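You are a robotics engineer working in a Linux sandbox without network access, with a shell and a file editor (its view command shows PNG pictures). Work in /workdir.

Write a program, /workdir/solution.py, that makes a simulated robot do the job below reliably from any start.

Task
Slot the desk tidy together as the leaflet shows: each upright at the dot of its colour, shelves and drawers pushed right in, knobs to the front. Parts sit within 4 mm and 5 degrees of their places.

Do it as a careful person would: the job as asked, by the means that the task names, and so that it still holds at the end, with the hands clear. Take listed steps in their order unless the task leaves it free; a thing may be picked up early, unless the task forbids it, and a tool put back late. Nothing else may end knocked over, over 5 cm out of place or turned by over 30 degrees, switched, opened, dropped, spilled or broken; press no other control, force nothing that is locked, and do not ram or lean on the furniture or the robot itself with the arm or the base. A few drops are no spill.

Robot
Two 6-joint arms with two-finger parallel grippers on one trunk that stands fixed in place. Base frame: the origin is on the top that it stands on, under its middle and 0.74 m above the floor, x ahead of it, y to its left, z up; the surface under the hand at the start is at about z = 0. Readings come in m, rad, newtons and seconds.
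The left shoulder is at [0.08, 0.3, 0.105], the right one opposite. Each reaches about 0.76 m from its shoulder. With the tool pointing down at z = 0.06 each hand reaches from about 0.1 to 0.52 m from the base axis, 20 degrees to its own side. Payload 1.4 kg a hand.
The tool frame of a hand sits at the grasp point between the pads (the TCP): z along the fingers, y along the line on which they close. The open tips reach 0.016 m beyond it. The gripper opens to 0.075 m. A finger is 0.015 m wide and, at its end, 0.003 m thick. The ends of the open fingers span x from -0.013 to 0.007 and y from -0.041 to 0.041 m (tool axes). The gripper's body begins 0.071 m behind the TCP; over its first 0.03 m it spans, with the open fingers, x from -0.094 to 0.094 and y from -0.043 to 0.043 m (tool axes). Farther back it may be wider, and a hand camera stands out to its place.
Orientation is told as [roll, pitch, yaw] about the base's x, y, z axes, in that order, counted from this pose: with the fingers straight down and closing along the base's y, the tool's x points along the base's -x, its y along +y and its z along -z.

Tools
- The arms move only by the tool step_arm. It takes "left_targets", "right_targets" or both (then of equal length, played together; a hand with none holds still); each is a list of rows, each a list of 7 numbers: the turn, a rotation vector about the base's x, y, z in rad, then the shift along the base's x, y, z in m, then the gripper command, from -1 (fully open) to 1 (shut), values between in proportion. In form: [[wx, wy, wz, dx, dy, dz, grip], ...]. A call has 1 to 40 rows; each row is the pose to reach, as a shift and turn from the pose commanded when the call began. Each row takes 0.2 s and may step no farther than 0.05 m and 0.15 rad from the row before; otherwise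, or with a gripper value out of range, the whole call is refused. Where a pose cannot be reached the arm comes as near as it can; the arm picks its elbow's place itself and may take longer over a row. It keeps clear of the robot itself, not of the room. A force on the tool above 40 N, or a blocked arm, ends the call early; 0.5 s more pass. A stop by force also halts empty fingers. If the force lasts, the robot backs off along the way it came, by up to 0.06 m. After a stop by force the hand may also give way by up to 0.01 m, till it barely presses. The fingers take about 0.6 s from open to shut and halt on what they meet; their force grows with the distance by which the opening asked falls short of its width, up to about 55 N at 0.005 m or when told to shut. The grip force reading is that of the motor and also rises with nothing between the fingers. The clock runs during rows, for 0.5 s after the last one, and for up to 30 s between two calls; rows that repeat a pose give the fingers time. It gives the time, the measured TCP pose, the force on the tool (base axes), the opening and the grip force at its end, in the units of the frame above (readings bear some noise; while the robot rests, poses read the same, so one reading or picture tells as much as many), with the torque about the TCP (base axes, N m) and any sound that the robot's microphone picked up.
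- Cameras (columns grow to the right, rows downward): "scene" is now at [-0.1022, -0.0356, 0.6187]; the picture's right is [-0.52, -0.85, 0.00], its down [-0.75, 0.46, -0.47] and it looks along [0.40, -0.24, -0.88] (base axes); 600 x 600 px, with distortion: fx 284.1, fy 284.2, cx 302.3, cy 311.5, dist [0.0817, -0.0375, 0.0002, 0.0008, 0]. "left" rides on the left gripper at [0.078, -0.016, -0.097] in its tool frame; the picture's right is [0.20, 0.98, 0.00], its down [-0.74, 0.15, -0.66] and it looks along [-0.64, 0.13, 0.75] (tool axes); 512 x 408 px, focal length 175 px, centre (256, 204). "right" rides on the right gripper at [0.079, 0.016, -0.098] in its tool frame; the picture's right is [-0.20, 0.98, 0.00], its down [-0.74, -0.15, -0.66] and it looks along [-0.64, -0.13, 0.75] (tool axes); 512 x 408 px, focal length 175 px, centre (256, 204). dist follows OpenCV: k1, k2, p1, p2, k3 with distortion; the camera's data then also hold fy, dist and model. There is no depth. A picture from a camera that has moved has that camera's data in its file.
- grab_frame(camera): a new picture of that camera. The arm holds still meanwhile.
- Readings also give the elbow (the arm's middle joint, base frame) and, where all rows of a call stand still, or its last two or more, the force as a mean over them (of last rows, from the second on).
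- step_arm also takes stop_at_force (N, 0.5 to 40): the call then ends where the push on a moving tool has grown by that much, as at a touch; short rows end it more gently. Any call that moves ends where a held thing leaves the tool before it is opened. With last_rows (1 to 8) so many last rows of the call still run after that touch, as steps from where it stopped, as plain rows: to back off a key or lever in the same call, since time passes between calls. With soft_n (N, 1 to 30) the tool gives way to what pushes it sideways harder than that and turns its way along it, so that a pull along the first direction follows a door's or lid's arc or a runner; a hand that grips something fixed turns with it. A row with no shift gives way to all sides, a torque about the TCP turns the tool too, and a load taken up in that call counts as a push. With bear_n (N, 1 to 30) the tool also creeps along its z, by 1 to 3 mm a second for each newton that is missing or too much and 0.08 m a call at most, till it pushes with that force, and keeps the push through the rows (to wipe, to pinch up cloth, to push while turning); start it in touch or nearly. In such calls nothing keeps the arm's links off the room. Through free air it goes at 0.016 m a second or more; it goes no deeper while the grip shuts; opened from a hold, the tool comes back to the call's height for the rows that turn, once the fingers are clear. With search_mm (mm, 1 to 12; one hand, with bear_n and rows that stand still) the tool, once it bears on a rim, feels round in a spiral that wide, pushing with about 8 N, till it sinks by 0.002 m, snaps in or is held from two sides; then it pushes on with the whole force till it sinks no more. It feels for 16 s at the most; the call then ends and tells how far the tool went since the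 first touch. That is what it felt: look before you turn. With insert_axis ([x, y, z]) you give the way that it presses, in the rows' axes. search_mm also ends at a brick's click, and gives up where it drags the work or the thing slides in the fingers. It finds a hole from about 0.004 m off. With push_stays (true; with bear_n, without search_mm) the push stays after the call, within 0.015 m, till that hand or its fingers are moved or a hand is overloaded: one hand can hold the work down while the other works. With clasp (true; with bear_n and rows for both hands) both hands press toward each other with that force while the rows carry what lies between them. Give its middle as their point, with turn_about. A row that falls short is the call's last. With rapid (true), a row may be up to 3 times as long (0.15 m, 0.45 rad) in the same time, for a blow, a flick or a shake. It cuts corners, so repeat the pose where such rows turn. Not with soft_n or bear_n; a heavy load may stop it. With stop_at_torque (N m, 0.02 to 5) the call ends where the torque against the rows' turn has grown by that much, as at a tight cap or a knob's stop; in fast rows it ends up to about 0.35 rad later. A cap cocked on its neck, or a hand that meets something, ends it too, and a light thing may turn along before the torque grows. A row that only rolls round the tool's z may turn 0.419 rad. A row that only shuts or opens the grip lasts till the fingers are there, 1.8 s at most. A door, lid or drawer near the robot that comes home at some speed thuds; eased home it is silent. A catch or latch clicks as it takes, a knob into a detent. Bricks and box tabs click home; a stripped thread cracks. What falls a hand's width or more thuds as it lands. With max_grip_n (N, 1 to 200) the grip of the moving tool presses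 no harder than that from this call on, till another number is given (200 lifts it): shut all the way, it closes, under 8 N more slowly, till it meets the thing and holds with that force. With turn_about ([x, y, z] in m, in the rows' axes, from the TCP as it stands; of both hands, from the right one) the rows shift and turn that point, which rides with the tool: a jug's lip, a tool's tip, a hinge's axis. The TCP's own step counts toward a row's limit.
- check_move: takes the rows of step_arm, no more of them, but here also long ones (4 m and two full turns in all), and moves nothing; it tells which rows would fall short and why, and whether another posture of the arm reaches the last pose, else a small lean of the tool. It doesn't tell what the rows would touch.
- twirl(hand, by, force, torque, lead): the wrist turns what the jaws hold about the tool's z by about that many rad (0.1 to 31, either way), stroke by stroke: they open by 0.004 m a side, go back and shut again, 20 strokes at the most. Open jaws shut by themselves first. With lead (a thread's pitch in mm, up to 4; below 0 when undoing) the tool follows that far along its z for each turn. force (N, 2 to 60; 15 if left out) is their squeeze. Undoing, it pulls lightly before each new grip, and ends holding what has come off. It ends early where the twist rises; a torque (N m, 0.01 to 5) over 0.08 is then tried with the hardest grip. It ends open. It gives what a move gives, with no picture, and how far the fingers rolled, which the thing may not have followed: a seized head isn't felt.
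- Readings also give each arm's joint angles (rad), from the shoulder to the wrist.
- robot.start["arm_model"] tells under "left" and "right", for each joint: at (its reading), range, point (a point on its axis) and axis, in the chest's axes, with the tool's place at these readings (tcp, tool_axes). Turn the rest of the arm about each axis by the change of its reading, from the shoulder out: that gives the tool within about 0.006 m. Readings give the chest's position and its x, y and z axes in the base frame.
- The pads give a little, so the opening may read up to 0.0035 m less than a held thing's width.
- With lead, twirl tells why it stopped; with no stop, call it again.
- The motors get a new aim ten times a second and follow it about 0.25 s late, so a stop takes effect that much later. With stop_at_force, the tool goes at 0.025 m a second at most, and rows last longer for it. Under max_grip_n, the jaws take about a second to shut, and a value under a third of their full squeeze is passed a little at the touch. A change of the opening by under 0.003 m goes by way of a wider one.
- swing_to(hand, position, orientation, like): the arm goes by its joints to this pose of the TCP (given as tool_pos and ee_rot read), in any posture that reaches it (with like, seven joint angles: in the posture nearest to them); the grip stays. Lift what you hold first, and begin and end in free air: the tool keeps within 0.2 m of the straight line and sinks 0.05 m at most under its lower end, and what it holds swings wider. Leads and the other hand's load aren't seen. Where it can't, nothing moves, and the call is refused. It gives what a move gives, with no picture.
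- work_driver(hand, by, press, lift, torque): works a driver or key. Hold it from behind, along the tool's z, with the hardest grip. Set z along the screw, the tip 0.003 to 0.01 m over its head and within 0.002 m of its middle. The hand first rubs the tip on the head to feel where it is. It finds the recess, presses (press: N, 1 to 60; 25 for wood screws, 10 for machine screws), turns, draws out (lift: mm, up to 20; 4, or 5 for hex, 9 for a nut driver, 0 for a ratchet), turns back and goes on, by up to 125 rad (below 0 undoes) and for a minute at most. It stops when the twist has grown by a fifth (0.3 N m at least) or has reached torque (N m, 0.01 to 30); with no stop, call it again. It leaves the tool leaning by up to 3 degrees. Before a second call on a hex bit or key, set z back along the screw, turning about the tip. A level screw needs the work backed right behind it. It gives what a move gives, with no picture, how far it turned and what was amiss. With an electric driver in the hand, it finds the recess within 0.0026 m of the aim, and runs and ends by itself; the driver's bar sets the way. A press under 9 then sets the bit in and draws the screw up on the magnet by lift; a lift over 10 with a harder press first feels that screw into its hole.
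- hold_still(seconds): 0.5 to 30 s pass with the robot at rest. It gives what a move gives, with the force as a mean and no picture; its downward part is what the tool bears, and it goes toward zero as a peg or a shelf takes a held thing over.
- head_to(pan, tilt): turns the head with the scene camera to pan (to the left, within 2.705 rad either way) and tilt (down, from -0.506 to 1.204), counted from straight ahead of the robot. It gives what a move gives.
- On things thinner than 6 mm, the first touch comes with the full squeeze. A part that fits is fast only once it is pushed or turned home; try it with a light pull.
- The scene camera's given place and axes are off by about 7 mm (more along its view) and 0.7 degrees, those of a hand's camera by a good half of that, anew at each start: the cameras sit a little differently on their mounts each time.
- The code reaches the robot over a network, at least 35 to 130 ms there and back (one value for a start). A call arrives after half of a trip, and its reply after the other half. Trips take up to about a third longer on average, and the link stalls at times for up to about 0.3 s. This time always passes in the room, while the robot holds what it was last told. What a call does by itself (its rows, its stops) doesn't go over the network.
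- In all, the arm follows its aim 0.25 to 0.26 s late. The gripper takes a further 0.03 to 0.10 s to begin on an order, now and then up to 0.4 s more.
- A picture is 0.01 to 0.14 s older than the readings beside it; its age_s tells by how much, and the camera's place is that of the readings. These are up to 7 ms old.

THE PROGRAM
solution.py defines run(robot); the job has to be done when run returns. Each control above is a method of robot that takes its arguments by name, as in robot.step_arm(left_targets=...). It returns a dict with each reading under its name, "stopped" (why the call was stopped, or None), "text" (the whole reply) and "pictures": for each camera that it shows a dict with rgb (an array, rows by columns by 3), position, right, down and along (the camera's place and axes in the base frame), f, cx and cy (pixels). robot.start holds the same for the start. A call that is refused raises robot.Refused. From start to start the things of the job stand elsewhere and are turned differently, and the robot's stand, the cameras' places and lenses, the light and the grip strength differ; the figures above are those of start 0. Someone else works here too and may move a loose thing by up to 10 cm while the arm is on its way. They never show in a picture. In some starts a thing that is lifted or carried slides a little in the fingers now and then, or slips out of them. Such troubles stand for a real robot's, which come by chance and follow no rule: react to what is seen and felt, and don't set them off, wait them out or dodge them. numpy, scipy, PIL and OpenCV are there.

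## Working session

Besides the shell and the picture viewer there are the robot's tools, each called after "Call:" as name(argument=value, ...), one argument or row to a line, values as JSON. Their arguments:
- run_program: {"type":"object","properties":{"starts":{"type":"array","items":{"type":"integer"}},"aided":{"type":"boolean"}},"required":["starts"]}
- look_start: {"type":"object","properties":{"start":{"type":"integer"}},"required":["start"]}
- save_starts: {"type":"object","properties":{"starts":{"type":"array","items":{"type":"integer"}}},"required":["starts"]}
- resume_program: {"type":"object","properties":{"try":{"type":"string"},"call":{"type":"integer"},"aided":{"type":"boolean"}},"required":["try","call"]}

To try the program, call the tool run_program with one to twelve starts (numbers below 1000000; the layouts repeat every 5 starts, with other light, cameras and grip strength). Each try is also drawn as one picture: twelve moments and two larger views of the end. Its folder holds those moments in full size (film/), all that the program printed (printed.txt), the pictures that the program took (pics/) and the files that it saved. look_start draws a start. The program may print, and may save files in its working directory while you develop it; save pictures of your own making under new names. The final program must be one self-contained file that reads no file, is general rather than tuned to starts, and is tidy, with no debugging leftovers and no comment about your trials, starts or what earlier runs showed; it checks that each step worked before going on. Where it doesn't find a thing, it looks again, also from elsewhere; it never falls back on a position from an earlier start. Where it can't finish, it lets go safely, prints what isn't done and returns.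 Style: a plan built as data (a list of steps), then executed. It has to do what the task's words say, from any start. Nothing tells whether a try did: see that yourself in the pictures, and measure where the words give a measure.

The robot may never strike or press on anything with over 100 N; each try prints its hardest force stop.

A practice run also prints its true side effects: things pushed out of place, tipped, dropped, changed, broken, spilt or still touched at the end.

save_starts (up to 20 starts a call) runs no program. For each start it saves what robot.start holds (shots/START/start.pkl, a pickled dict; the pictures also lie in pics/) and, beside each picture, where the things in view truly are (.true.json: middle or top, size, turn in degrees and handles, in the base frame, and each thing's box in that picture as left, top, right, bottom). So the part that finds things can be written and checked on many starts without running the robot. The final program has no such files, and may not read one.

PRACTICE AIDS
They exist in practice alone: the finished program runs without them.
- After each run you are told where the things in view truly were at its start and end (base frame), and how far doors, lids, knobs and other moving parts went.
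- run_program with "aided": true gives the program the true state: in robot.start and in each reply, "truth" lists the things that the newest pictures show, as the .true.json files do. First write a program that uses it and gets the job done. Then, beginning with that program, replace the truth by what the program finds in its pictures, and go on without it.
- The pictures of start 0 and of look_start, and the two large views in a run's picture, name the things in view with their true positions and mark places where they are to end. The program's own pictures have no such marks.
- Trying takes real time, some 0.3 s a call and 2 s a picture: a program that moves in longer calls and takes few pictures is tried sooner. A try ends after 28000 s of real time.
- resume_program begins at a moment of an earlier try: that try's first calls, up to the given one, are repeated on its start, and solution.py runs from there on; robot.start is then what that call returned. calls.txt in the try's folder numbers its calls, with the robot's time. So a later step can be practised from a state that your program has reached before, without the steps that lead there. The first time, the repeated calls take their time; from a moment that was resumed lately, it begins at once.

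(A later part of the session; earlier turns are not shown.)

Call:
run_program(
  starts=[3,2],
  aided=true,
)

```text
start 3: the program ran to its end; ended at 484 s after 227 calls; force stops 0; side effects: none; picture: runs/013_start3/film.png
truly, at the start (base frame, m): desk tidy base middle [0.247, 0.114, 0.01], turned -91.0 degrees; red-dot upright middle [0.227, -0.102, 0.077], turned -73.0 degrees; yellow-dot upright middle [0.249, -0.175, 0.077], turned -73.0 degrees; green-dot upright middle [0.216, -0.065, 0.077], turned -73.0 degrees; blue-dot upright middle [0.238, -0.138, 0.077], turned -73.0 degrees; back board middle [0.457, 0.387, 0.065], turned -90.0 degrees; panda rail middle [0.421, 0.387, 0.039], turned -90.0 degrees; lemon panel middle [0.385, 0.387, 0.042], turned -90.0 degrees; small shelf board middle [0.203, 0.491, 0.017], turned -77.0 degrees; small shelf board middle [0.223, 0.405, 0.017], turned -77.0 degrees; small shelf board middle [0.244, 0.32, 0.017], turned -77.0 degrees; pink mini drawer middle [0.22, -0.269, 0.018], turned -87.0 degrees; green mini drawer middle [0.197, -0.368, 0.018], turned -118.0 degrees; purple mini drawer middle [0.405, -0.18, 0.018], turned -102.0 degrees; long board holder middle [0.421, 0.387, 0.01], turned -90.0 degrees; shelf rest middle [0.223, 0.405, 0.007], turned -77.0 degrees
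truly, at the end (base frame, m): desk tidy base middle [0.31, 0.072, 0.01], turned -93.0 degrees; red-dot upright middle [0.236, -0.123, 0.077], turned -82.0 degrees; yellow-dot upright middle [0.247, -0.198, 0.077], turned -83.0 degrees; green-dot upright middle [0.232, -0.085, 0.077], turned -82.0 degrees; blue-dot upright middle [0.301, -0.025, 0.077], turned -93.0 degrees; back board middle [0.356, 0.069, 0.065], turned -93.0 degrees; panda rail middle [0.421, 0.387, 0.039], turned -90.0 degrees; lemon panel middle [0.385, 0.387, 0.042], turned -90.0 degrees; small shelf board middle [0.244, 0.32, 0.017], turned -77.0 degrees; pink mini drawer middle [0.22, -0.269, 0.018], turned -87.0 degrees; green mini drawer middle [0.197, -0.368, 0.018], turned -118.0 degrees; purple mini drawer middle [0.405, -0.18, 0.018], turned -102.0 degrees; shelf rest middle [0.223, 0.405, 0.007], turned -77.0 degrees; long board holder middle [0.421, 0.387, 0.01], turned -90.0 degrees
16  4.13  2.68  2.08] F [-0.52  0.58  4.  ]  421.8
    slide [ 4.83 -0.54 13.87  3.87  3.03  2.32] F [-5.23  0.81  0.21]  424.2
    level [ 6.57  0.16 13.18  2.59  0.45  1.28] F [-3.95  1.36  1.51]  426.2
    wiggle [ 5.87 -1.8  13.01 -0.27  0.93  0.85] F [2.06 1.27 7.5 ]  429.4
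    home [ 5.39 -1.93 11.91 -0.39  1.03  1.54] F [ 1.1   3.22 14.4 ]  431.4
    out [ 2.37 -4.77 29.63  0.33  1.54  1.37] F [-3.03  3.5  -3.39]  433.4
sight base 0.74 580 [ 0.73 -0.36  0.7   0.1  -0.47 -0.13] [-0.11 -0.03  0.5  -1.7  -1.54  0.39]
  offsets [ 0.48  0.14  0.74  0.26 -0.45 -1.08] seen [304.2   73.4    0.6   -0.21  -0.32 -92.3 ]
== case blue upright o -2 2 -1
  settle [ -1.41  11.14 -13.67  18.9   -9.2    3.51] [ 1.  1. -1.  1.  1.  1.] [-1.65  0.21 -0.1 ] [-0.45 -0.91  0.15]
  settle [  2.38  -7.08   9.57  -5.23 -10.65  -3.26] [-1.  1. -1.  1. -1.  1.] [-2.64 -0.39  0.84] [ 0.52 -0.42  0.24]
  settle [-2.61 -6.22 10.83 -6.14 -7.68 -1.69] [ 1. -1.  1. -1. -1. -1.] [-1.3   0.87 -0.55] [ 0.24 -0.34 -0.07]
    hover [-4.44 -2.5  21.17  4.27  3.3  -0.03] F [ 1.15 -1.36  1.2 ]  438.1
    touch [-6.64 -0.35 13.41  4.58  2.61 -0.11] F [1.65 0.26 6.21]  440.1
    slide [12.3   9.42 13.27  2.02  2.06  0.35] F [-2.12  0.31  1.79]  442.6
    level [10.7   8.51 12.46  1.01 -0.31 -0.65] F [-3.09  1.77  2.48]  444.6
    wiggle [ 9.36  6.49 12.57 -1.79 -0.34 -1.05] F [ 2.58 -0.3   6.61]  447.8
    home [ 8.62  5.81 11.18 -1.89  0.05 -0.3 ] F [ 1.79  3.06 14.31]  449.8
    out [ 6.52  6.09 27.69 -1.63  0.04 -0.3 ] F [-2.95  1.59 -2.82]  452.0
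sight base 0.89 618 [-0.75  0.86 -0.87  0.13  0.08  0.36] [ 0.26 -0.06 -0.97  0.75  0.23  0.11]
  offsets [ 0.47  0.11  0.72  0.36 -0.48 -1.08] seen [304.75  73.8   -0.66   0.11  -0.02 -91.94]
== case blue upright o 0 0 0
  settle [-0.26  7.13 -9.55  6.61 11.79  2.75] [ 1.  1. -1.  1.  1.  1.] [ 2.07  0.4  -0.58] [-0.58  0.42 -0.07]
  settle [-0.09 -3.29  6.04 -8.22 -0.1  -3.34] [ 1.  1. -1.  1.  1.  1.] [ 0.09 -0.29 -0.41] [0.23 0.16 0.05]
    hover [-3.52 -2.45 20.35  4.19  2.85  0.85] F [-3.58  2.18 -1.89]  455.9
    touch [-3.03 -1.8  14.97  4.38  2.75  1.15] F [ 0.72 -0.48  5.4 ]  457.9
    slide [ 4.44  1.68 14.91  3.48  2.86  1.32] F [-5.42  0.42  0.41]  460.3
    level [ 2.28  3.05  5.08  3.19 -0.52 -0.04] F [-3.45  1.39 -2.19]  462.3
    wiggle [ 0.63  0.86  0.98  0.91 -0.27 -0.44] F [ 2.73 -0.71  4.4 ]  465.5
    home [ 0.07  0.55 -0.23  0.66  0.02  0.03] F [ 2.93  2.28 10.3 ]  467.5
travel right 5 [-1.5  -0.35  1.9   0.7   1.57  0.  ]

start 2: the program ran to its end; ended at 260 s after 136 calls; force stops 0; side effects: none; picture: runs/013_start2/film.png
truly, at the start (base frame, m): desk tidy base middle [0.248, 0.089, 0.01], turned -84.0 degrees; red-dot upright middle [0.199, -0.124, 0.077], turned -88.0 degrees; yellow-dot upright middle [0.202, -0.2, 0.077], turned -88.0 degrees; green-dot upright middle [0.197, -0.086, 0.077], turned -88.0 degrees; blue-dot upright middle [0.2, -0.162, 0.077], turned -88.0 degrees; back board middle [0.452, 0.361, 0.065], turned -94.0 degrees; panda rail middle [0.416, 0.364, 0.039], turned -94.0 degrees; lemon panel middle [0.38, 0.366, 0.042], turned -94.0 degrees; small shelf board middle [0.232, 0.453, 0.017], turned -85.0 degrees; small shelf board middle [0.24, 0.366, 0.017], turned -85.0 degrees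; small shelf board middle [0.248, 0.278, 0.017], turned -85.0 degrees; pink mini drawer middle [0.224, -0.276, 0.018], turned -92.0 degrees; green mini drawer middle [0.199, -0.367, 0.018], turned -89.0 degrees; purple mini drawer middle [0.362, -0.252, 0.018], turned -83.0 degrees; long board holder middle [0.416, 0.364, 0.01], turned -94.0 degrees; shelf rest middle [0.24, 0.366, 0.007], turned -85.0 degrees
truly, at the end (base frame, m): desk tidy base middle [0.339, 0.06, 0.01], turned -90.0 degrees; red-dot upright middle [0.199, -0.124, 0.077], turned -88.0 degrees; yellow-dot upright middle [0.202, -0.2, 0.077], turned -88.0 degrees; green-dot upright middle [0.197, -0.086, 0.077], turned -88.0 degrees; blue-dot upright middle [0.2, -0.162, 0.077], turned -88.0 degrees; back board middle [0.385, 0.059, 0.073], turned -90.0 degrees; panda rail middle [0.416, 0.364, 0.039], turned -94.0 degrees; lemon panel middle [0.38, 0.366, 0.042], turned -94.0 degrees; small shelf board middle [0.24, 0.366, 0.017], turned -85.0 degrees; small shelf board middle [0.248, 0.278, 0.017], turned -85.0 degrees; pink mini drawer middle [0.224, -0.276, 0.018], turned -92.0 degrees; green mini drawer middle [0.199, -0.367, 0.018], turned -89.0 degrees; purple mini drawer middle [0.362, -0.252, 0.018], turned -83.0 degrees; short board holder middle [0.202, -0.143, 0.01], turned -88.0 degrees; shelf rest middle [0.24, 0.366, 0.007], turned -85.0 degrees; desk tidy leaflet middle [0.595, -0.011, 0.133], turned -84.0 degrees
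F [ 1.75 -1.75  2.5 ]  205.0
    touch [ -4.   -14.1   15.15   4.33   4.34  -0.18] F [ 2.11 -3.68  8.69]  207.0
    slide [ 3.62 -5.61 10.12  3.92  3.17 -0.34] F [-4.19  0.42  0.  ]  209.3
    level [ 1.97 -0.84  7.46  3.22  1.03 -0.55] F [0.83 0.87 6.  ]  211.3
    wiggle [ 1.74  1.72  5.8  -0.39  0.61 -0.89] F [ 1.29 -0.75  7.4 ]  214.4
    home [ 0.29  0.08  4.6  -0.45  0.79 -0.76] F [ 2.28 -0.99 15.3 ]  216.4
    out [-0.07 -0.38 14.59 -0.12  0.68 -0.59] F [-2.3   3.77 -3.09]  218.4
sight base 0.9 338 [-0.93  0.52 -0.76 -0.06  0.02 -0.82] [-0.06  0.57 -0.15 -0.06  0.44 -0.03]
  offsets [ 0.72 -0.16  0.31 -0.34  0.74 -0.45] seen [333.11  57.21  -0.53  -0.02   0.04 -89.19]
== case back board o 0 0 0
  settle [ -1.49   0.64 -27.69  26.54 -13.56   4.61] [-1.  1. -1.  1. -1. -1.] [1.84 2.45 6.18] [-0.46  0.62  0.34]
  settle [ 1.87 -6.91  4.86  3.9   2.84  3.67] [-1.  1. -1.  1. -1.  1.] [-0.8   2.03  1.62] [ 0.   -0.2   0.12]
  settle [-3.71 -2.86  0.35  4.94 -0.06  1.85] [ 1. -1.  1.  1.  1.  1.] [-1.79  0.26  1.41] [-0.07 -0.07  0.34]
    hover [-1.58 -5.11 19.85  3.88  2.08  0.68] F [ 0.69 -0.61 -2.7 ]  222.9
    touch [ 0.56 -6.27 14.21  4.14  2.61  0.84] F [ 1.89 -0.43  2.2 ]  224.9
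    slide [ 5.48 -1.49 13.99  3.86  2.61  1.23] F [-3.41 -0.55 -0.7 ]  227.2
    level [ 2.56  3.18  8.67  3.26 -0.34  0.81] F [ 1.09 -0.82 -0.1 ]  229.2
    wiggle [2.72 1.58 7.28 0.06 0.24 0.59] F [ 3.47 -2.05  5.4 ]  232.4
    home [1.12 1.02 5.87 0.06 0.36 0.77] F [ 1.52  1.78 10.6 ]  234.3
travel left 2 [-1.5  -0.35  1.9   0.7   1.57  0.  ]
leeway 0.14277197262862762
travel right 5 [ 0.95 -0.43  1.9   1.39  1.91  0.86]
sight short holder 0.39 1392 [-21.58  -0.55   4.75   0.18   3.33  -1.02] [ 0.07  1.67  1.49  1.66  1.55 -0.03]
sight short holder 0.39 1389 [-21.34  -0.58   4.76   0.15   3.2   -1.02] [ 0.02  0.55  1.91  1.57  1.65 -0.07]
TROUBLE not seen ['t: 247.7\nleft_tool_pos: [0.0819, 0.6237, 0.2329]\nleft_ee_rot: [-0.047, -0.864, 1.546]\nleft_contact_force: [0.8, 2.4, 3.1]\nleft_mean force: [0.55, 1.82, 2.32]\nleft_torque: [-0.04, 0.01, -0.05]\nleft_opening: 0.0305\nleft_grip_force: 0.0\nleft_joint angles: [-1.518, -0.356, 0.0, 1.887, 0.747, 1.545, 0.01', 't: 259.7\nleft_tool_pos: [0.0812, 0.6233, 0.232]\nleft_ee_rot: [-0.047, -0.862, 1.548]\nleft_contact_force: [0.5, 1.5, 2.0]\nleft_torque: [-0.05, 0.01, 0.0]\nleft_opening: 0.0305\nleft_grip_force: 0.0\nleft_joint angles: [-1.52, -0.358, 0.0, 1.89, 0.745, 1.545, 0.019]\nleft_elbow: [0.056, 0.228, 0.352]\nrigh']
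```

```bash
cd /workdir; ls -la --time-style=full-iso runs/013_start*/printed.txt runs/013_start*/film.png solution.py; grep -v "settle\|offsets" runs/013_start3/printed.txt | cut -c1-260
```

```text
-rw-r--r-- 1 agent agent 1009553 1970-01-01 00:00:00.000000000 +0000 runs/013_start2/film.png
-rw-r--r-- 1 agent agent   14149 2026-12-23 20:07:47.134453400 +0000 runs/013_start2/printed.txt
-rw-r--r-- 1 agent agent 1006526 1970-01-01 00:00:00.000000000 +0000 runs/013_start3/film.png
-rw-r--r-- 1 agent agent   22092 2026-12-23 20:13:51.378466713 +0000 runs/013_start3/printed.txt
-rw-r--r-- 1 agent agent   56135 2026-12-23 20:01:20.586439272 +0000 solution.py
layout 3 [{'name': 'desk tidy base', 'centre': [0.247, 0.114, 0.01], 'size': [0.222, 0.116, 0.02], 'yaw': -91.0, 'tilt': 0, 'foot_top_z': [0.0, 0.02]}, {'name': 'red-dot upright', 'centre': [0.227, -0.102, 0.0
left True [-4.2  -0.9  -6.68  0.04  0.09  0.26]
right True [-2.35 -1.87 -2.37 -0.   -0.29 -0.3 ]
travel right 2 [-1.5  -0.35  1.9   0.7   1.57  0.  ]
leeway 0.46989320992694106
travel left 3 [0.69 0.12 1.96 1.07 1.57 0.67]
sight base 0.96 694 [ 2.91 -1.31  0.9  -0.43 -0.99  0.25] [-0.06 -0.28  0.9  -0.45  0.72  0.11]
sight base 0.96 668 [-0.72  0.91 -0.29 -0.09 -0.07  0.11] [ 0.16  0.13  0.15 -0.11  0.39  0.05]
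sight base 0.96 626 [ 0.35 -0.04 -0.53 -0.01  0.12 -0.01] [-0.01 -0.05 -0.41  0.16  0.04 -0.12]
grasp err [ 0.79 -0.    1.06  0.14  0.08 -0.15] opening 0.0634 [-0.6 -1.4  5.7]
lifted [-0.7  0.5 -5.5] [ 0.57  2.89  8.91 -1.16  0.6   0.12] None
down [0.6 3.8 5.4] [305.96  56.29   3.16   0.48   1.74 -90.43]
sight base 0.96 666 [-6.43 -4.39  1.99 -0.12 -0.04 -0.41] [-0.88  0.63  1.19  0.01 -0.57  1.16]
leeway 0.08260527144843466
travel left 3 [-0.16  0.41  1.16  1.45  1.44 -1.74]
sight long holder 0.8 458 [-5.03  1.53 -1.22 -0.19  0.77  0.01] [ 0.07  0.43 -1.51  2.13  1.17 -0.05]
sight long holder 0.84 430 [-0.85 -0.67 -0.81 -0.25  0.8   0.08] [-0.01  0.02 -1.52  2.56  0.94 -0.46]
sight long holder 0.86 392 [ 1.57 -0.33 -1.36 -0.23  0.43  0.06] [ 0.01 -0.29 -0.97  1.31  0.96 -0.51]
grasp err [-1.83 -0.27  3.19  0.41 -0.28  0.52] opening 0.0054 [-0.2  0.   3.2]
lifted [-0.4 -1.1 -2.5] [ 1.75 -1.81  8.4  -0.27  0.23 -0.19] None
travel left 3 [ 0.74  0.46  1.2   1.39  1.47 -0.84]
sight base 0.96 354 [ 2.07  0.04  1.53  0.03 -0.61  0.64] [ 0.06 -0.28  1.   -1.48  0.51  0.17]
sight base 0.95 359 [ 0.23  0.72  1.1   0.16 -0.59  0.02] [ 0.14  0.01  0.46 -1.6   0.49  0.55]
== case back board s 0 0 0
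    hover [ 0.55 -0.58 17.69  0.04  0.07 -0.04] F [-0.5   0.12 -2.2 ]  62.5
t: 74.9

    search [ 2.17 -0.53 -1.11 -0.05  1.9   0.28] F [-0.29  0.48  2.7 ] stopped in row 3 (left hand): it sank and bears again, or is held from two sides; the commanded pose is now the measured one 74.9
    still [ 2.07 -0.53 -1.01 -0.05  1.9   0.28] F [-0.3   1.4   0.31]  76.1
    out [ 0.15  0.94 14.98  0.4   1.61  0.2 ] F [-4.    2.03 -2.68]  78.4
sight base 0.96 300 [-3.57  0.65  0.36 -0.13 -0.16  0.03] [ 0.13  0.41  0.72 -0.28  0.43  0.77]
== case back board s 2 2 0
    hover [ 0.14  1.53 16.76  0.49  0.07  0.01] F [ 2.29 -2.81  2.  ]  83.0
t: 100.8

    search [ 3.87 -0.96 12.97 -4.57  2.56  1.71] F [-0.02 -4.12  8.49]  100.8
    still [ 3.86 -0.97 12.96 -4.45  2.68  1.58] F [ 0.48 -3.32  9.39]  102.0
    out [-3.45  6.97 14.78 -2.37  1.52  1.6 ] F [-2.89  1.61 -1.6 ]  104.0
sight base 0.95 328 [ 0.15  0.24 -0.27 -0.25 -0.3   0.02] [ 0.05 -0.01  0.73 -0.66  1.13  0.21]
== case back board s -2 -2 0.7
    hover [-3.79 -1.65 16.91  0.18 -0.16  1.03] F [-2.4   4.29  3.91]  108.8
t: 126.4

    search [-0.86 -0.54 12.93  0.84  0.51 -0.15] F [-4.21  4.18  8.1 ]  126.4
    still [-0.57 -0.65 12.93  0.73  0.51 -0.13] F [-3.51  3.98  7.8 ]  127.6
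    out [ 1.23 -2.48  6.24  2.19 -0.64 -0.05] F [-4.38  3.72 -2.7 ]  129.8
sight base 0.94 354 [ 1.29  0.86  0.35  0.15 -0.28 -0.11] [ 0.15 -0.03 -0.06 -0.81  0.18 -0.01]
== case back board o 0 0 0
    hover [-3.07 -2.8  10.82  4.88  1.2   0.74] F [ 0.99  0.12 -5.8 ]  135.6
    touch [-1.56 -2.57 15.41  4.42  2.17  0.9 ] F [ 0.29 -1.19 -2.3 ]  137.7
    slide [18.25 -0.81 14.86  1.7   2.55  0.38] F [-2.41  1.32 -6.29]  140.1
    level [14.82  4.94 12.59  1.04  0.15  0.95] F [ 0.59  0.31 -3.7 ]  142.1
    wiggle [10.21  3.17 10.26 -1.24  0.45  0.61] F [ 4.6  -2.41  1.58]  145.3
    home [ 8.35  2.1   7.15 -0.96  0.56  0.85] F [3.   1.19 1.6 ]  147.3
    out [ 1.54 -1.5  26.47  0.45  1.76  1.04] F [-0.8   0.61 -2.2 ]  149.4
sight base 0.95 287 [-4.14  9.96  0.64  0.01 -0.21  0.93] [ 2.14  0.58  1.03 -0.05  0.61  0.69]
== case back board o 2 2 0
    hover [-0.08  0.37 19.22  4.18  1.74  0.69] F [-2.79  1.14 -2.  ]  154.4
    touch [ 3.82 -9.78 16.4   3.73  3.11  0.44] F [-1.09  0.91  0.4 ]  156.4
    slide [27.87  2.31 15.84  0.45  1.96  0.22] F [-1.69  0.73 -2.3 ]  158.8
    level [21.26 10.54 10.28  0.8  -1.48  0.27] F [-0.6   0.01 -0.3 ]  160.8
    wiggle [15.27  7.62 -3.18 -0.82 -1.63 -0.14] F [ 4.27 -1.96  1.59]  164.0
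    home [14.15  5.76 -4.6  -0.7  -1.35  0.07] F [3.5  0.04 6.6 ]  166.0
    out [17.03  2.86 16.66 -0.93 -0.83  0.4 ] F [-3.16  3.25 -3.59]  168.0
sight base 0.96 361 [ 0.08 -0.28  1.17 -0.14 -0.12 -0.07] [-0.07  0.01  1.04 -0.09 -0.11 -0.03]
== case back board o -2 -2 0
    hover [-7.58 -2.74 15.22  5.03  1.49  1.  ] F [ 2.68 -1.63  0.5 ]  173.2
    touch [-5.4  -7.99 14.16  4.46  2.17  0.78] F [ 1.59 -0.73  3.7 ]  175.2
    slide [ 6.86 -1.07 13.63  3.18  2.05  1.12] F [-3.21 -0.86  0.59]  177.7
    level [ 9.95  5.43 12.32  1.72 -0.37  0.7 ] F [-0.79  1.4   4.1 ]  179.7
    wiggle [ 9.85  5.   12.01 -2.16 -0.4   0.23] F [ 3.38 -1.15  7.2 ]  182.9
    home [ 8.85  3.82 10.79 -1.87 -0.34  0.25] F [ 0.29  0.88 11.9 ]  184.9
    out [ 6.63  5.92 26.88 -1.65 -0.35  0.45] F [-1.77  2.43 -3.2 ]  187.1
sight base 0.96 365 [ 0.05  0.67 -0.39 -0.14 -0.17 -0.22] [ 0.09  0.15  0.34 -0.42  0.77  0.06]
== case back board o 2 -2 1
    hover [-0.57 -5.25 21.68  3.98  2.13  2.1 ] F [-4.48  2.14 -3.6 ]  190.7
    touch [-1.39 -6.24 16.44  4.55  2.01  1.83] F [-1.22 -1.2   3.2 ]  192.7
    slide [ 7.26 -1.33 15.45  3.72  1.83  2.09] F [-6.19  0.85 -0.71]  195.1
    level [12.78  6.28 12.94  2.22 -0.6   1.93] F [-1.1  1.5  5.2]  197.1
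    wiggle [12.7   5.16 13.15 -1.26 -0.62  1.51] F [ 2.78 -0.84  8.7 ]  200.3
    home [11.3   3.99 12.04 -1.15 -0.5   1.5 ] F [ 1.98  0.35 15.6 ]  202.3
    out [10.64  2.74 30.2  -0.75 -0.1   1.56] F [-3.67  3.24 -3.4 ]  204.5
sight base 0.96 358 [-0.27  0.78  0.12 -0.05 -0.12 -0.32] [ 0.09  0.25  0.3  -0.28  0.28  0.03]
== case back board o -2 2 -1
    hover [-3.01  0.19 21.39  4.    1.92 -0.03] F [-0.3 -0.8 -0.2]  209.3
    touch [-1.12 -6.84 12.89  4.12  2.42 -0.4 ] F [0.6 0.2 2.2]  211.3
    slide [ 6.39  0.21 11.22  3.53  1.89 -0.63] F [-3.8   1.11 -0.7 ]  213.7
    level [ 5.13  2.8   7.14  2.71 -0.17 -0.86] F [ 0.9 -0.9 -0.1]  215.8
    wiggle [ 4.91  2.3  -0.91 -0.22 -0.63 -1.12] F [ 2.79 -2.41  3.1 ]  219.0
    home [ 3.42  1.04 -1.92  0.13 -0.46 -1.05] F [0.8  1.19 6.5 ]  221.0
    out [ 3.67  0.79 15.78  0.41 -0.58 -1.03] F [-3.29  2.61 -2.7 ]  223.0
sight base 0.96 312 [-1.77  4.11  0.55 -0.03 -0.08 -0.77] [ 0.64  0.88  0.68 -0.07  0.16 -0.04]
== case back board o 0 0 0
    hover [-2.08 -2.32 21.09  3.92  1.95  1.21] F [-3.92  2.36 -1.8 ]  225.8
    touch [-1.66 -5.57 15.74  4.37  2.17  1.01] F [ 0.81 -1.2   5.5 ]  227.8
    slide [ 5.35 -2.2  15.34  3.5   1.92  0.66] F [-5.31  1.05 -0.1 ]  230.2
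    level [ 3.64  2.92  7.64  3.56 -0.5   0.19] F [-0.99 -0.61  0.9 ]  232.2
    wiggle [ 3.6   2.28 -1.18  0.64 -0.76 -0.07] F [ 3.72 -1.67  3.6 ]  235.4
    home [ 2.13  0.69 -2.39  0.92 -0.54  0.06] F [2.59 0.92 9.4 ]  237.4
travel left 5 [-1.5  -0.35  1.9   0.7   1.57  0.  ]
leeway 0.30129435721165243
travel right 4 [ 0.82 -0.32  1.85  1.23  1.78  0.48]
sight short holder 0.51 1406 [19.36  5.25  3.87  0.93  0.2  -9.7 ] [ 2.24  0.43  0.11 -0.44  0.01 -2.59]
sight short holder 0.48 1459 [ 0.88  0.85  0.37 -0.05  0.13 -0.41] [ 0.25 -0.04  0.44 -0.11  0.3  -0.15]
sight short holder 0.4 1313 [-0.46 -1.83  0.06 -0.22  0.07  0.16] [-0.33  0.15  0.54 -0.43  0.42 -0.07]
grasp err [ 1.31  1.22 -1.27 -0.04  0.17 -0.23] opening 0.0083 [0.  1.5 1.9]
lifted [-0.8 -1.5 -3.2] [ 4.67 -3.26  3.99  0.65  1.17 -0.16] None
travel right 4 [0.88 0.21 1.5  1.15 1.91 0.84]
sight base 0.88 663 [-14.29  -4.14  -0.38   0.3    0.53   1.6 ] [-0.19  0.23 -1.31  1.94  0.54  1.12]
sight base 0.87 612 [-0.2   0.33  1.    0.3   0.41  0.08] [ 0.08 -0.01 -0.62  1.53  0.04 -0.49]
== case blue upright s 0 0 0
    hover [-0.96 -0.86 18.13 -0.27  0.22 -0.16] F [ 2.17 -1.45 -0.32]  298.2
t: 317.0

    search [ 2.13 -8.31  2.29 -1.95  8.33 -0.59] F [-4.21 -1.83  6.81]  317.0
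    still [ 2.13 -8.21  2.29 -1.9   8.33 -0.62] F [-4.4  -1.83  7.22]  318.2
    out [ 2.47  9.96  1.93 -1.6   5.14 -2.06] F [-2.92 -0.13 -3.09]  320.3
sight base 0.43 644 [-2.27 -7.82  1.02 -1.01  0.6  -2.32] [-2.03  1.02  3.19  0.1   2.69 -0.64]
== case blue upright s 2 2 0
    hover [ 3.75 11.25 23.43 -1.13 -1.06  1.13] F [ 1.72 -1.06  0.1 ]  326.6
t: 344.8

    search [ 8.61  8.32 14.41 -4.52  2.3   2.1 ] F [-0.95  0.26  7.1 ]  344.8
    still [ 8.68  8.39 14.42 -4.46  2.41  2.08] F [-1.72 -0.94  8.22]  346.0
    out [ 3.48 14.8  15.32 -2.87  1.05  1.84] F [-2.95  1.51 -2.  ]  348.0
sight base 0.84 661 [-0.2  -7.07 -0.38  0.44  0.   -0.47] [-1.46 -0.09 -1.76  1.2  -1.12 -0.05]
== case blue upright s -2 -2 0.7
    hover [-1.38 -3.62 15.32 -0.1   0.25  0.28] F [ 1.4  -0.06  0.4 ]  353.1
t: 360.9

    search [ 0.22 -4.26  1.54  1.28  0.34  1.05] F [-0.42  0.67  3.1 ] stopped in row 3 (right hand): it sank and bears again, or is held from two sides; the commanded pose is now the measured one 360.9
    still [ 0.32 -3.94  1.73  1.23  0.23  1.08] F [0.09 0.4  0.6 ]  362.1
    out [-2.21 -2.2  16.55  1.59 -0.12  0.96] F [-3.15  1.72 -2.79]  364.2
sight base 0.89 627 [-0.1   1.15  1.32  0.32  0.21  0.47] [ 0.34 -0.17 -0.37  0.81 -0.58 -0.06]
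== case blue upright o 0 0 0
    hover [-3.33 -3.41 19.52  4.2   3.03  0.94] F [-2.85  1.75 -3.19]  368.0
    touch [-4.36 -1.72 14.95  4.63  2.71  1.58] F [ 0.43 -0.61  5.7 ]  370.0
    slide [ 4.45  1.2  14.44  3.49  2.81  1.31] F [-4.28 -1.    1.31]  372.4
    level [ 2.59  1.11 12.25  2.74  0.18  0.45] F [-3.11  0.73  1.11]  374.5
    wiggle [ 0.73 -0.36  0.35  0.82 -0.15 -0.13] F [ 1.84 -1.47  2.89]  377.7
    home [-0.42 -0.84 -0.96  0.61  0.08  0.31] F [2.29 1.41 9.3 ]  379.7
    out [-0.88 -1.94 16.78  0.92  0.18  0.34] F [-2.37  3.16 -2.08]  381.7
sight base 0.88 610 [-0.03 -0.05  0.73  0.13  0.04 -0.35] [-0.09  0.18 -0.01  0.07 -0.44 -0.09]
== case blue upright o 2 2 0
    hover [-0.58 -0.79 19.33  4.1   2.79  1.23] F [-4.43  0.98 -2.7 ]  384.3
    touch [-0.54  0.44 14.85  4.11  2.84  1.06] F [ 1.33 -0.97  6.6 ]  386.3
    slide [ 5.07  2.03 14.77  3.56  3.02  1.23] F [-5.69 -0.36  0.9 ]  388.8
    level [ 3.32  2.16 12.56  2.81  0.28  0.26] F [-3.74  1.39  1.7 ]  390.8
    wiggle [ 1.36  2.03  0.36  0.9  -0.05 -0.66] F [ 3.23 -0.91  1.9 ]  394.0
    home [ 0.33  1.35 -0.83  0.89  0.17 -0.14] F [1.66 1.43 9.3 ]  396.0
    out [-0.79 -0.38 15.62  1.11  0.51 -0.24] F [-2.76  2.03 -1.8 ]  398.0
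sight base 0.83 604 [-0.19 -1.81  1.41  0.2  -0.12 -0.63] [-0.5   0.25  0.28 -0.54 -1.29  0.12]
== case blue upright o -2 -2 0
    hover [-5.17 -3.47 20.33  4.23  2.79  0.86] F [-2.87  1.9  -2.3 ]  402.1
    touch [-7.13 -4.06 13.85  4.52  2.62  1.  ] F [-0.84  0.86  3.1 ]  404.1
    slide [ 4.99  0.11 13.62  3.12  2.74  1.32] F [-5.51  0.09  0.39]  406.5
    level [ 2.46  0.03 10.74  2.51 -0.23  0.33] F [-3.54  0.96 -0.3 ]  408.5
    wiggle [ 0.34 -1.67 -0.43  0.49 -0.21 -0.2 ] F [ 3.46 -1.47  1.9 ]  411.7
    home [-0.22 -1.73 -1.93  0.38 -0.04  0.25] F [2.63 1.38 8.91]  413.7
    out [-0.67 -4.81 14.51  0.49  0.47  0.32] F [-2.65  1.31 -3.3 ]  415.9
sight base 0.88 608 [-0.51  0.91  0.71  0.1   0.11  0.12] [ 0.21  0.04  0.03  0.24 -0.17  0.03]
== case blue upright o 2 -2 1
    hover [-1.99 -4.8  20.24  4.03  2.72  1.9 ] F [-3.21  2.79 -2.39]  419.8
    touch [ 0.05 -2.6  14.16  4.13  2.68  2.08] F [-0.52  0.58  4.  ]  421.8
    slide [ 4.83 -0.54 13.87  3.87  3.03  2.32] F [-5.23  0.81  0.21]  424.2
    level [ 6.57  0.16 13.18  2.59  0.45  1.28] F [-3.95  1.36  1.51]  426.2
    wiggle [ 5.87 -1.8  13.01 -0.27  0.93  0.85] F [2.06 1.27 7.5 ]  429.4
    home [ 5.39 -1.93 11.91 -0.39  1.03  1.54] F [ 1.1   3.22 14.4 ]  431.4
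    out [ 2.37 -4.77 29.63  0.33  1.54  1.37] F [-3.03  3.5  -3.39]  433.4
sight base 0.74 580 [ 0.73 -0.36  0.7   0.1  -0.47 -0.13] [-0.11 -0.03  0.5  -1.7  -1.54  0.39]
== case blue upright o -2 2 -1
    hover [-4.44 -2.5  21.17  4.27  3.3  -0.03] F [ 1.15 -1.36  1.2 ]  438.1
    touch [-6.64 -0.35 13.41  4.58  2.61 -0.11] F [1.65 0.26 6.21]  440.1
    slide [12.3   9.42 13.27  2.02  2.06  0.35] F [-2.12  0.31  1.79]  442.6
    level [10.7   8.51 12.46  1.01 -0.31 -0.65] F [-3.09  1.77  2.48]  444.6
    wiggle [ 9.36  6.49 12.57 -1.79 -0.34 -1.05] F [ 2.58 -0.3   6.61]  447.8
    home [ 8.62  5.81 11.18 -1.89  0.05 -0.3 ] F [ 1.79  3.06 14.31]  449.8
    out [ 6.52  6.09 27.69 -1.63  0.04 -0.3 ] F [-2.95  1.59 -2.82]  452.0
sight base 0.89 618 [-0.75  0.86 -0.87  0.13  0.08  0.36] [ 0.26 -0.06 -0.97  0.75  0.23  0.11]
== case blue upright o 0 0 0
    hover [-3.52 -2.45 20.35  4.19  2.85  0.85] F [-3.58  2.18 -1.89]  455.9
    touch [-3.03 -1.8  14.97  4.38  2.75  1.15] F [ 0.72 -0.48  5.4 ]  457.9
    slide [ 4.44  1.68 14.91  3.48  2.86  1.32] F [-5.42  0.42  0.41]  460.3
    level [ 2.28  3.05  5.08  3.19 -0.52 -0.04] F [-3.45  1.39 -2.19]  462.3
    wiggle [ 0.63  0.86  0.98  0.91 -0.27 -0.44] F [ 2.73 -0.71  4.4 ]  465.5
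    home [ 0.07  0.55 -0.23  0.66  0.02  0.03] F [ 2.93  2.28 10.3 ]  467.5
travel right 5 [-1.5  -0.35  1.9   0.7   1.57  0.  ]
```

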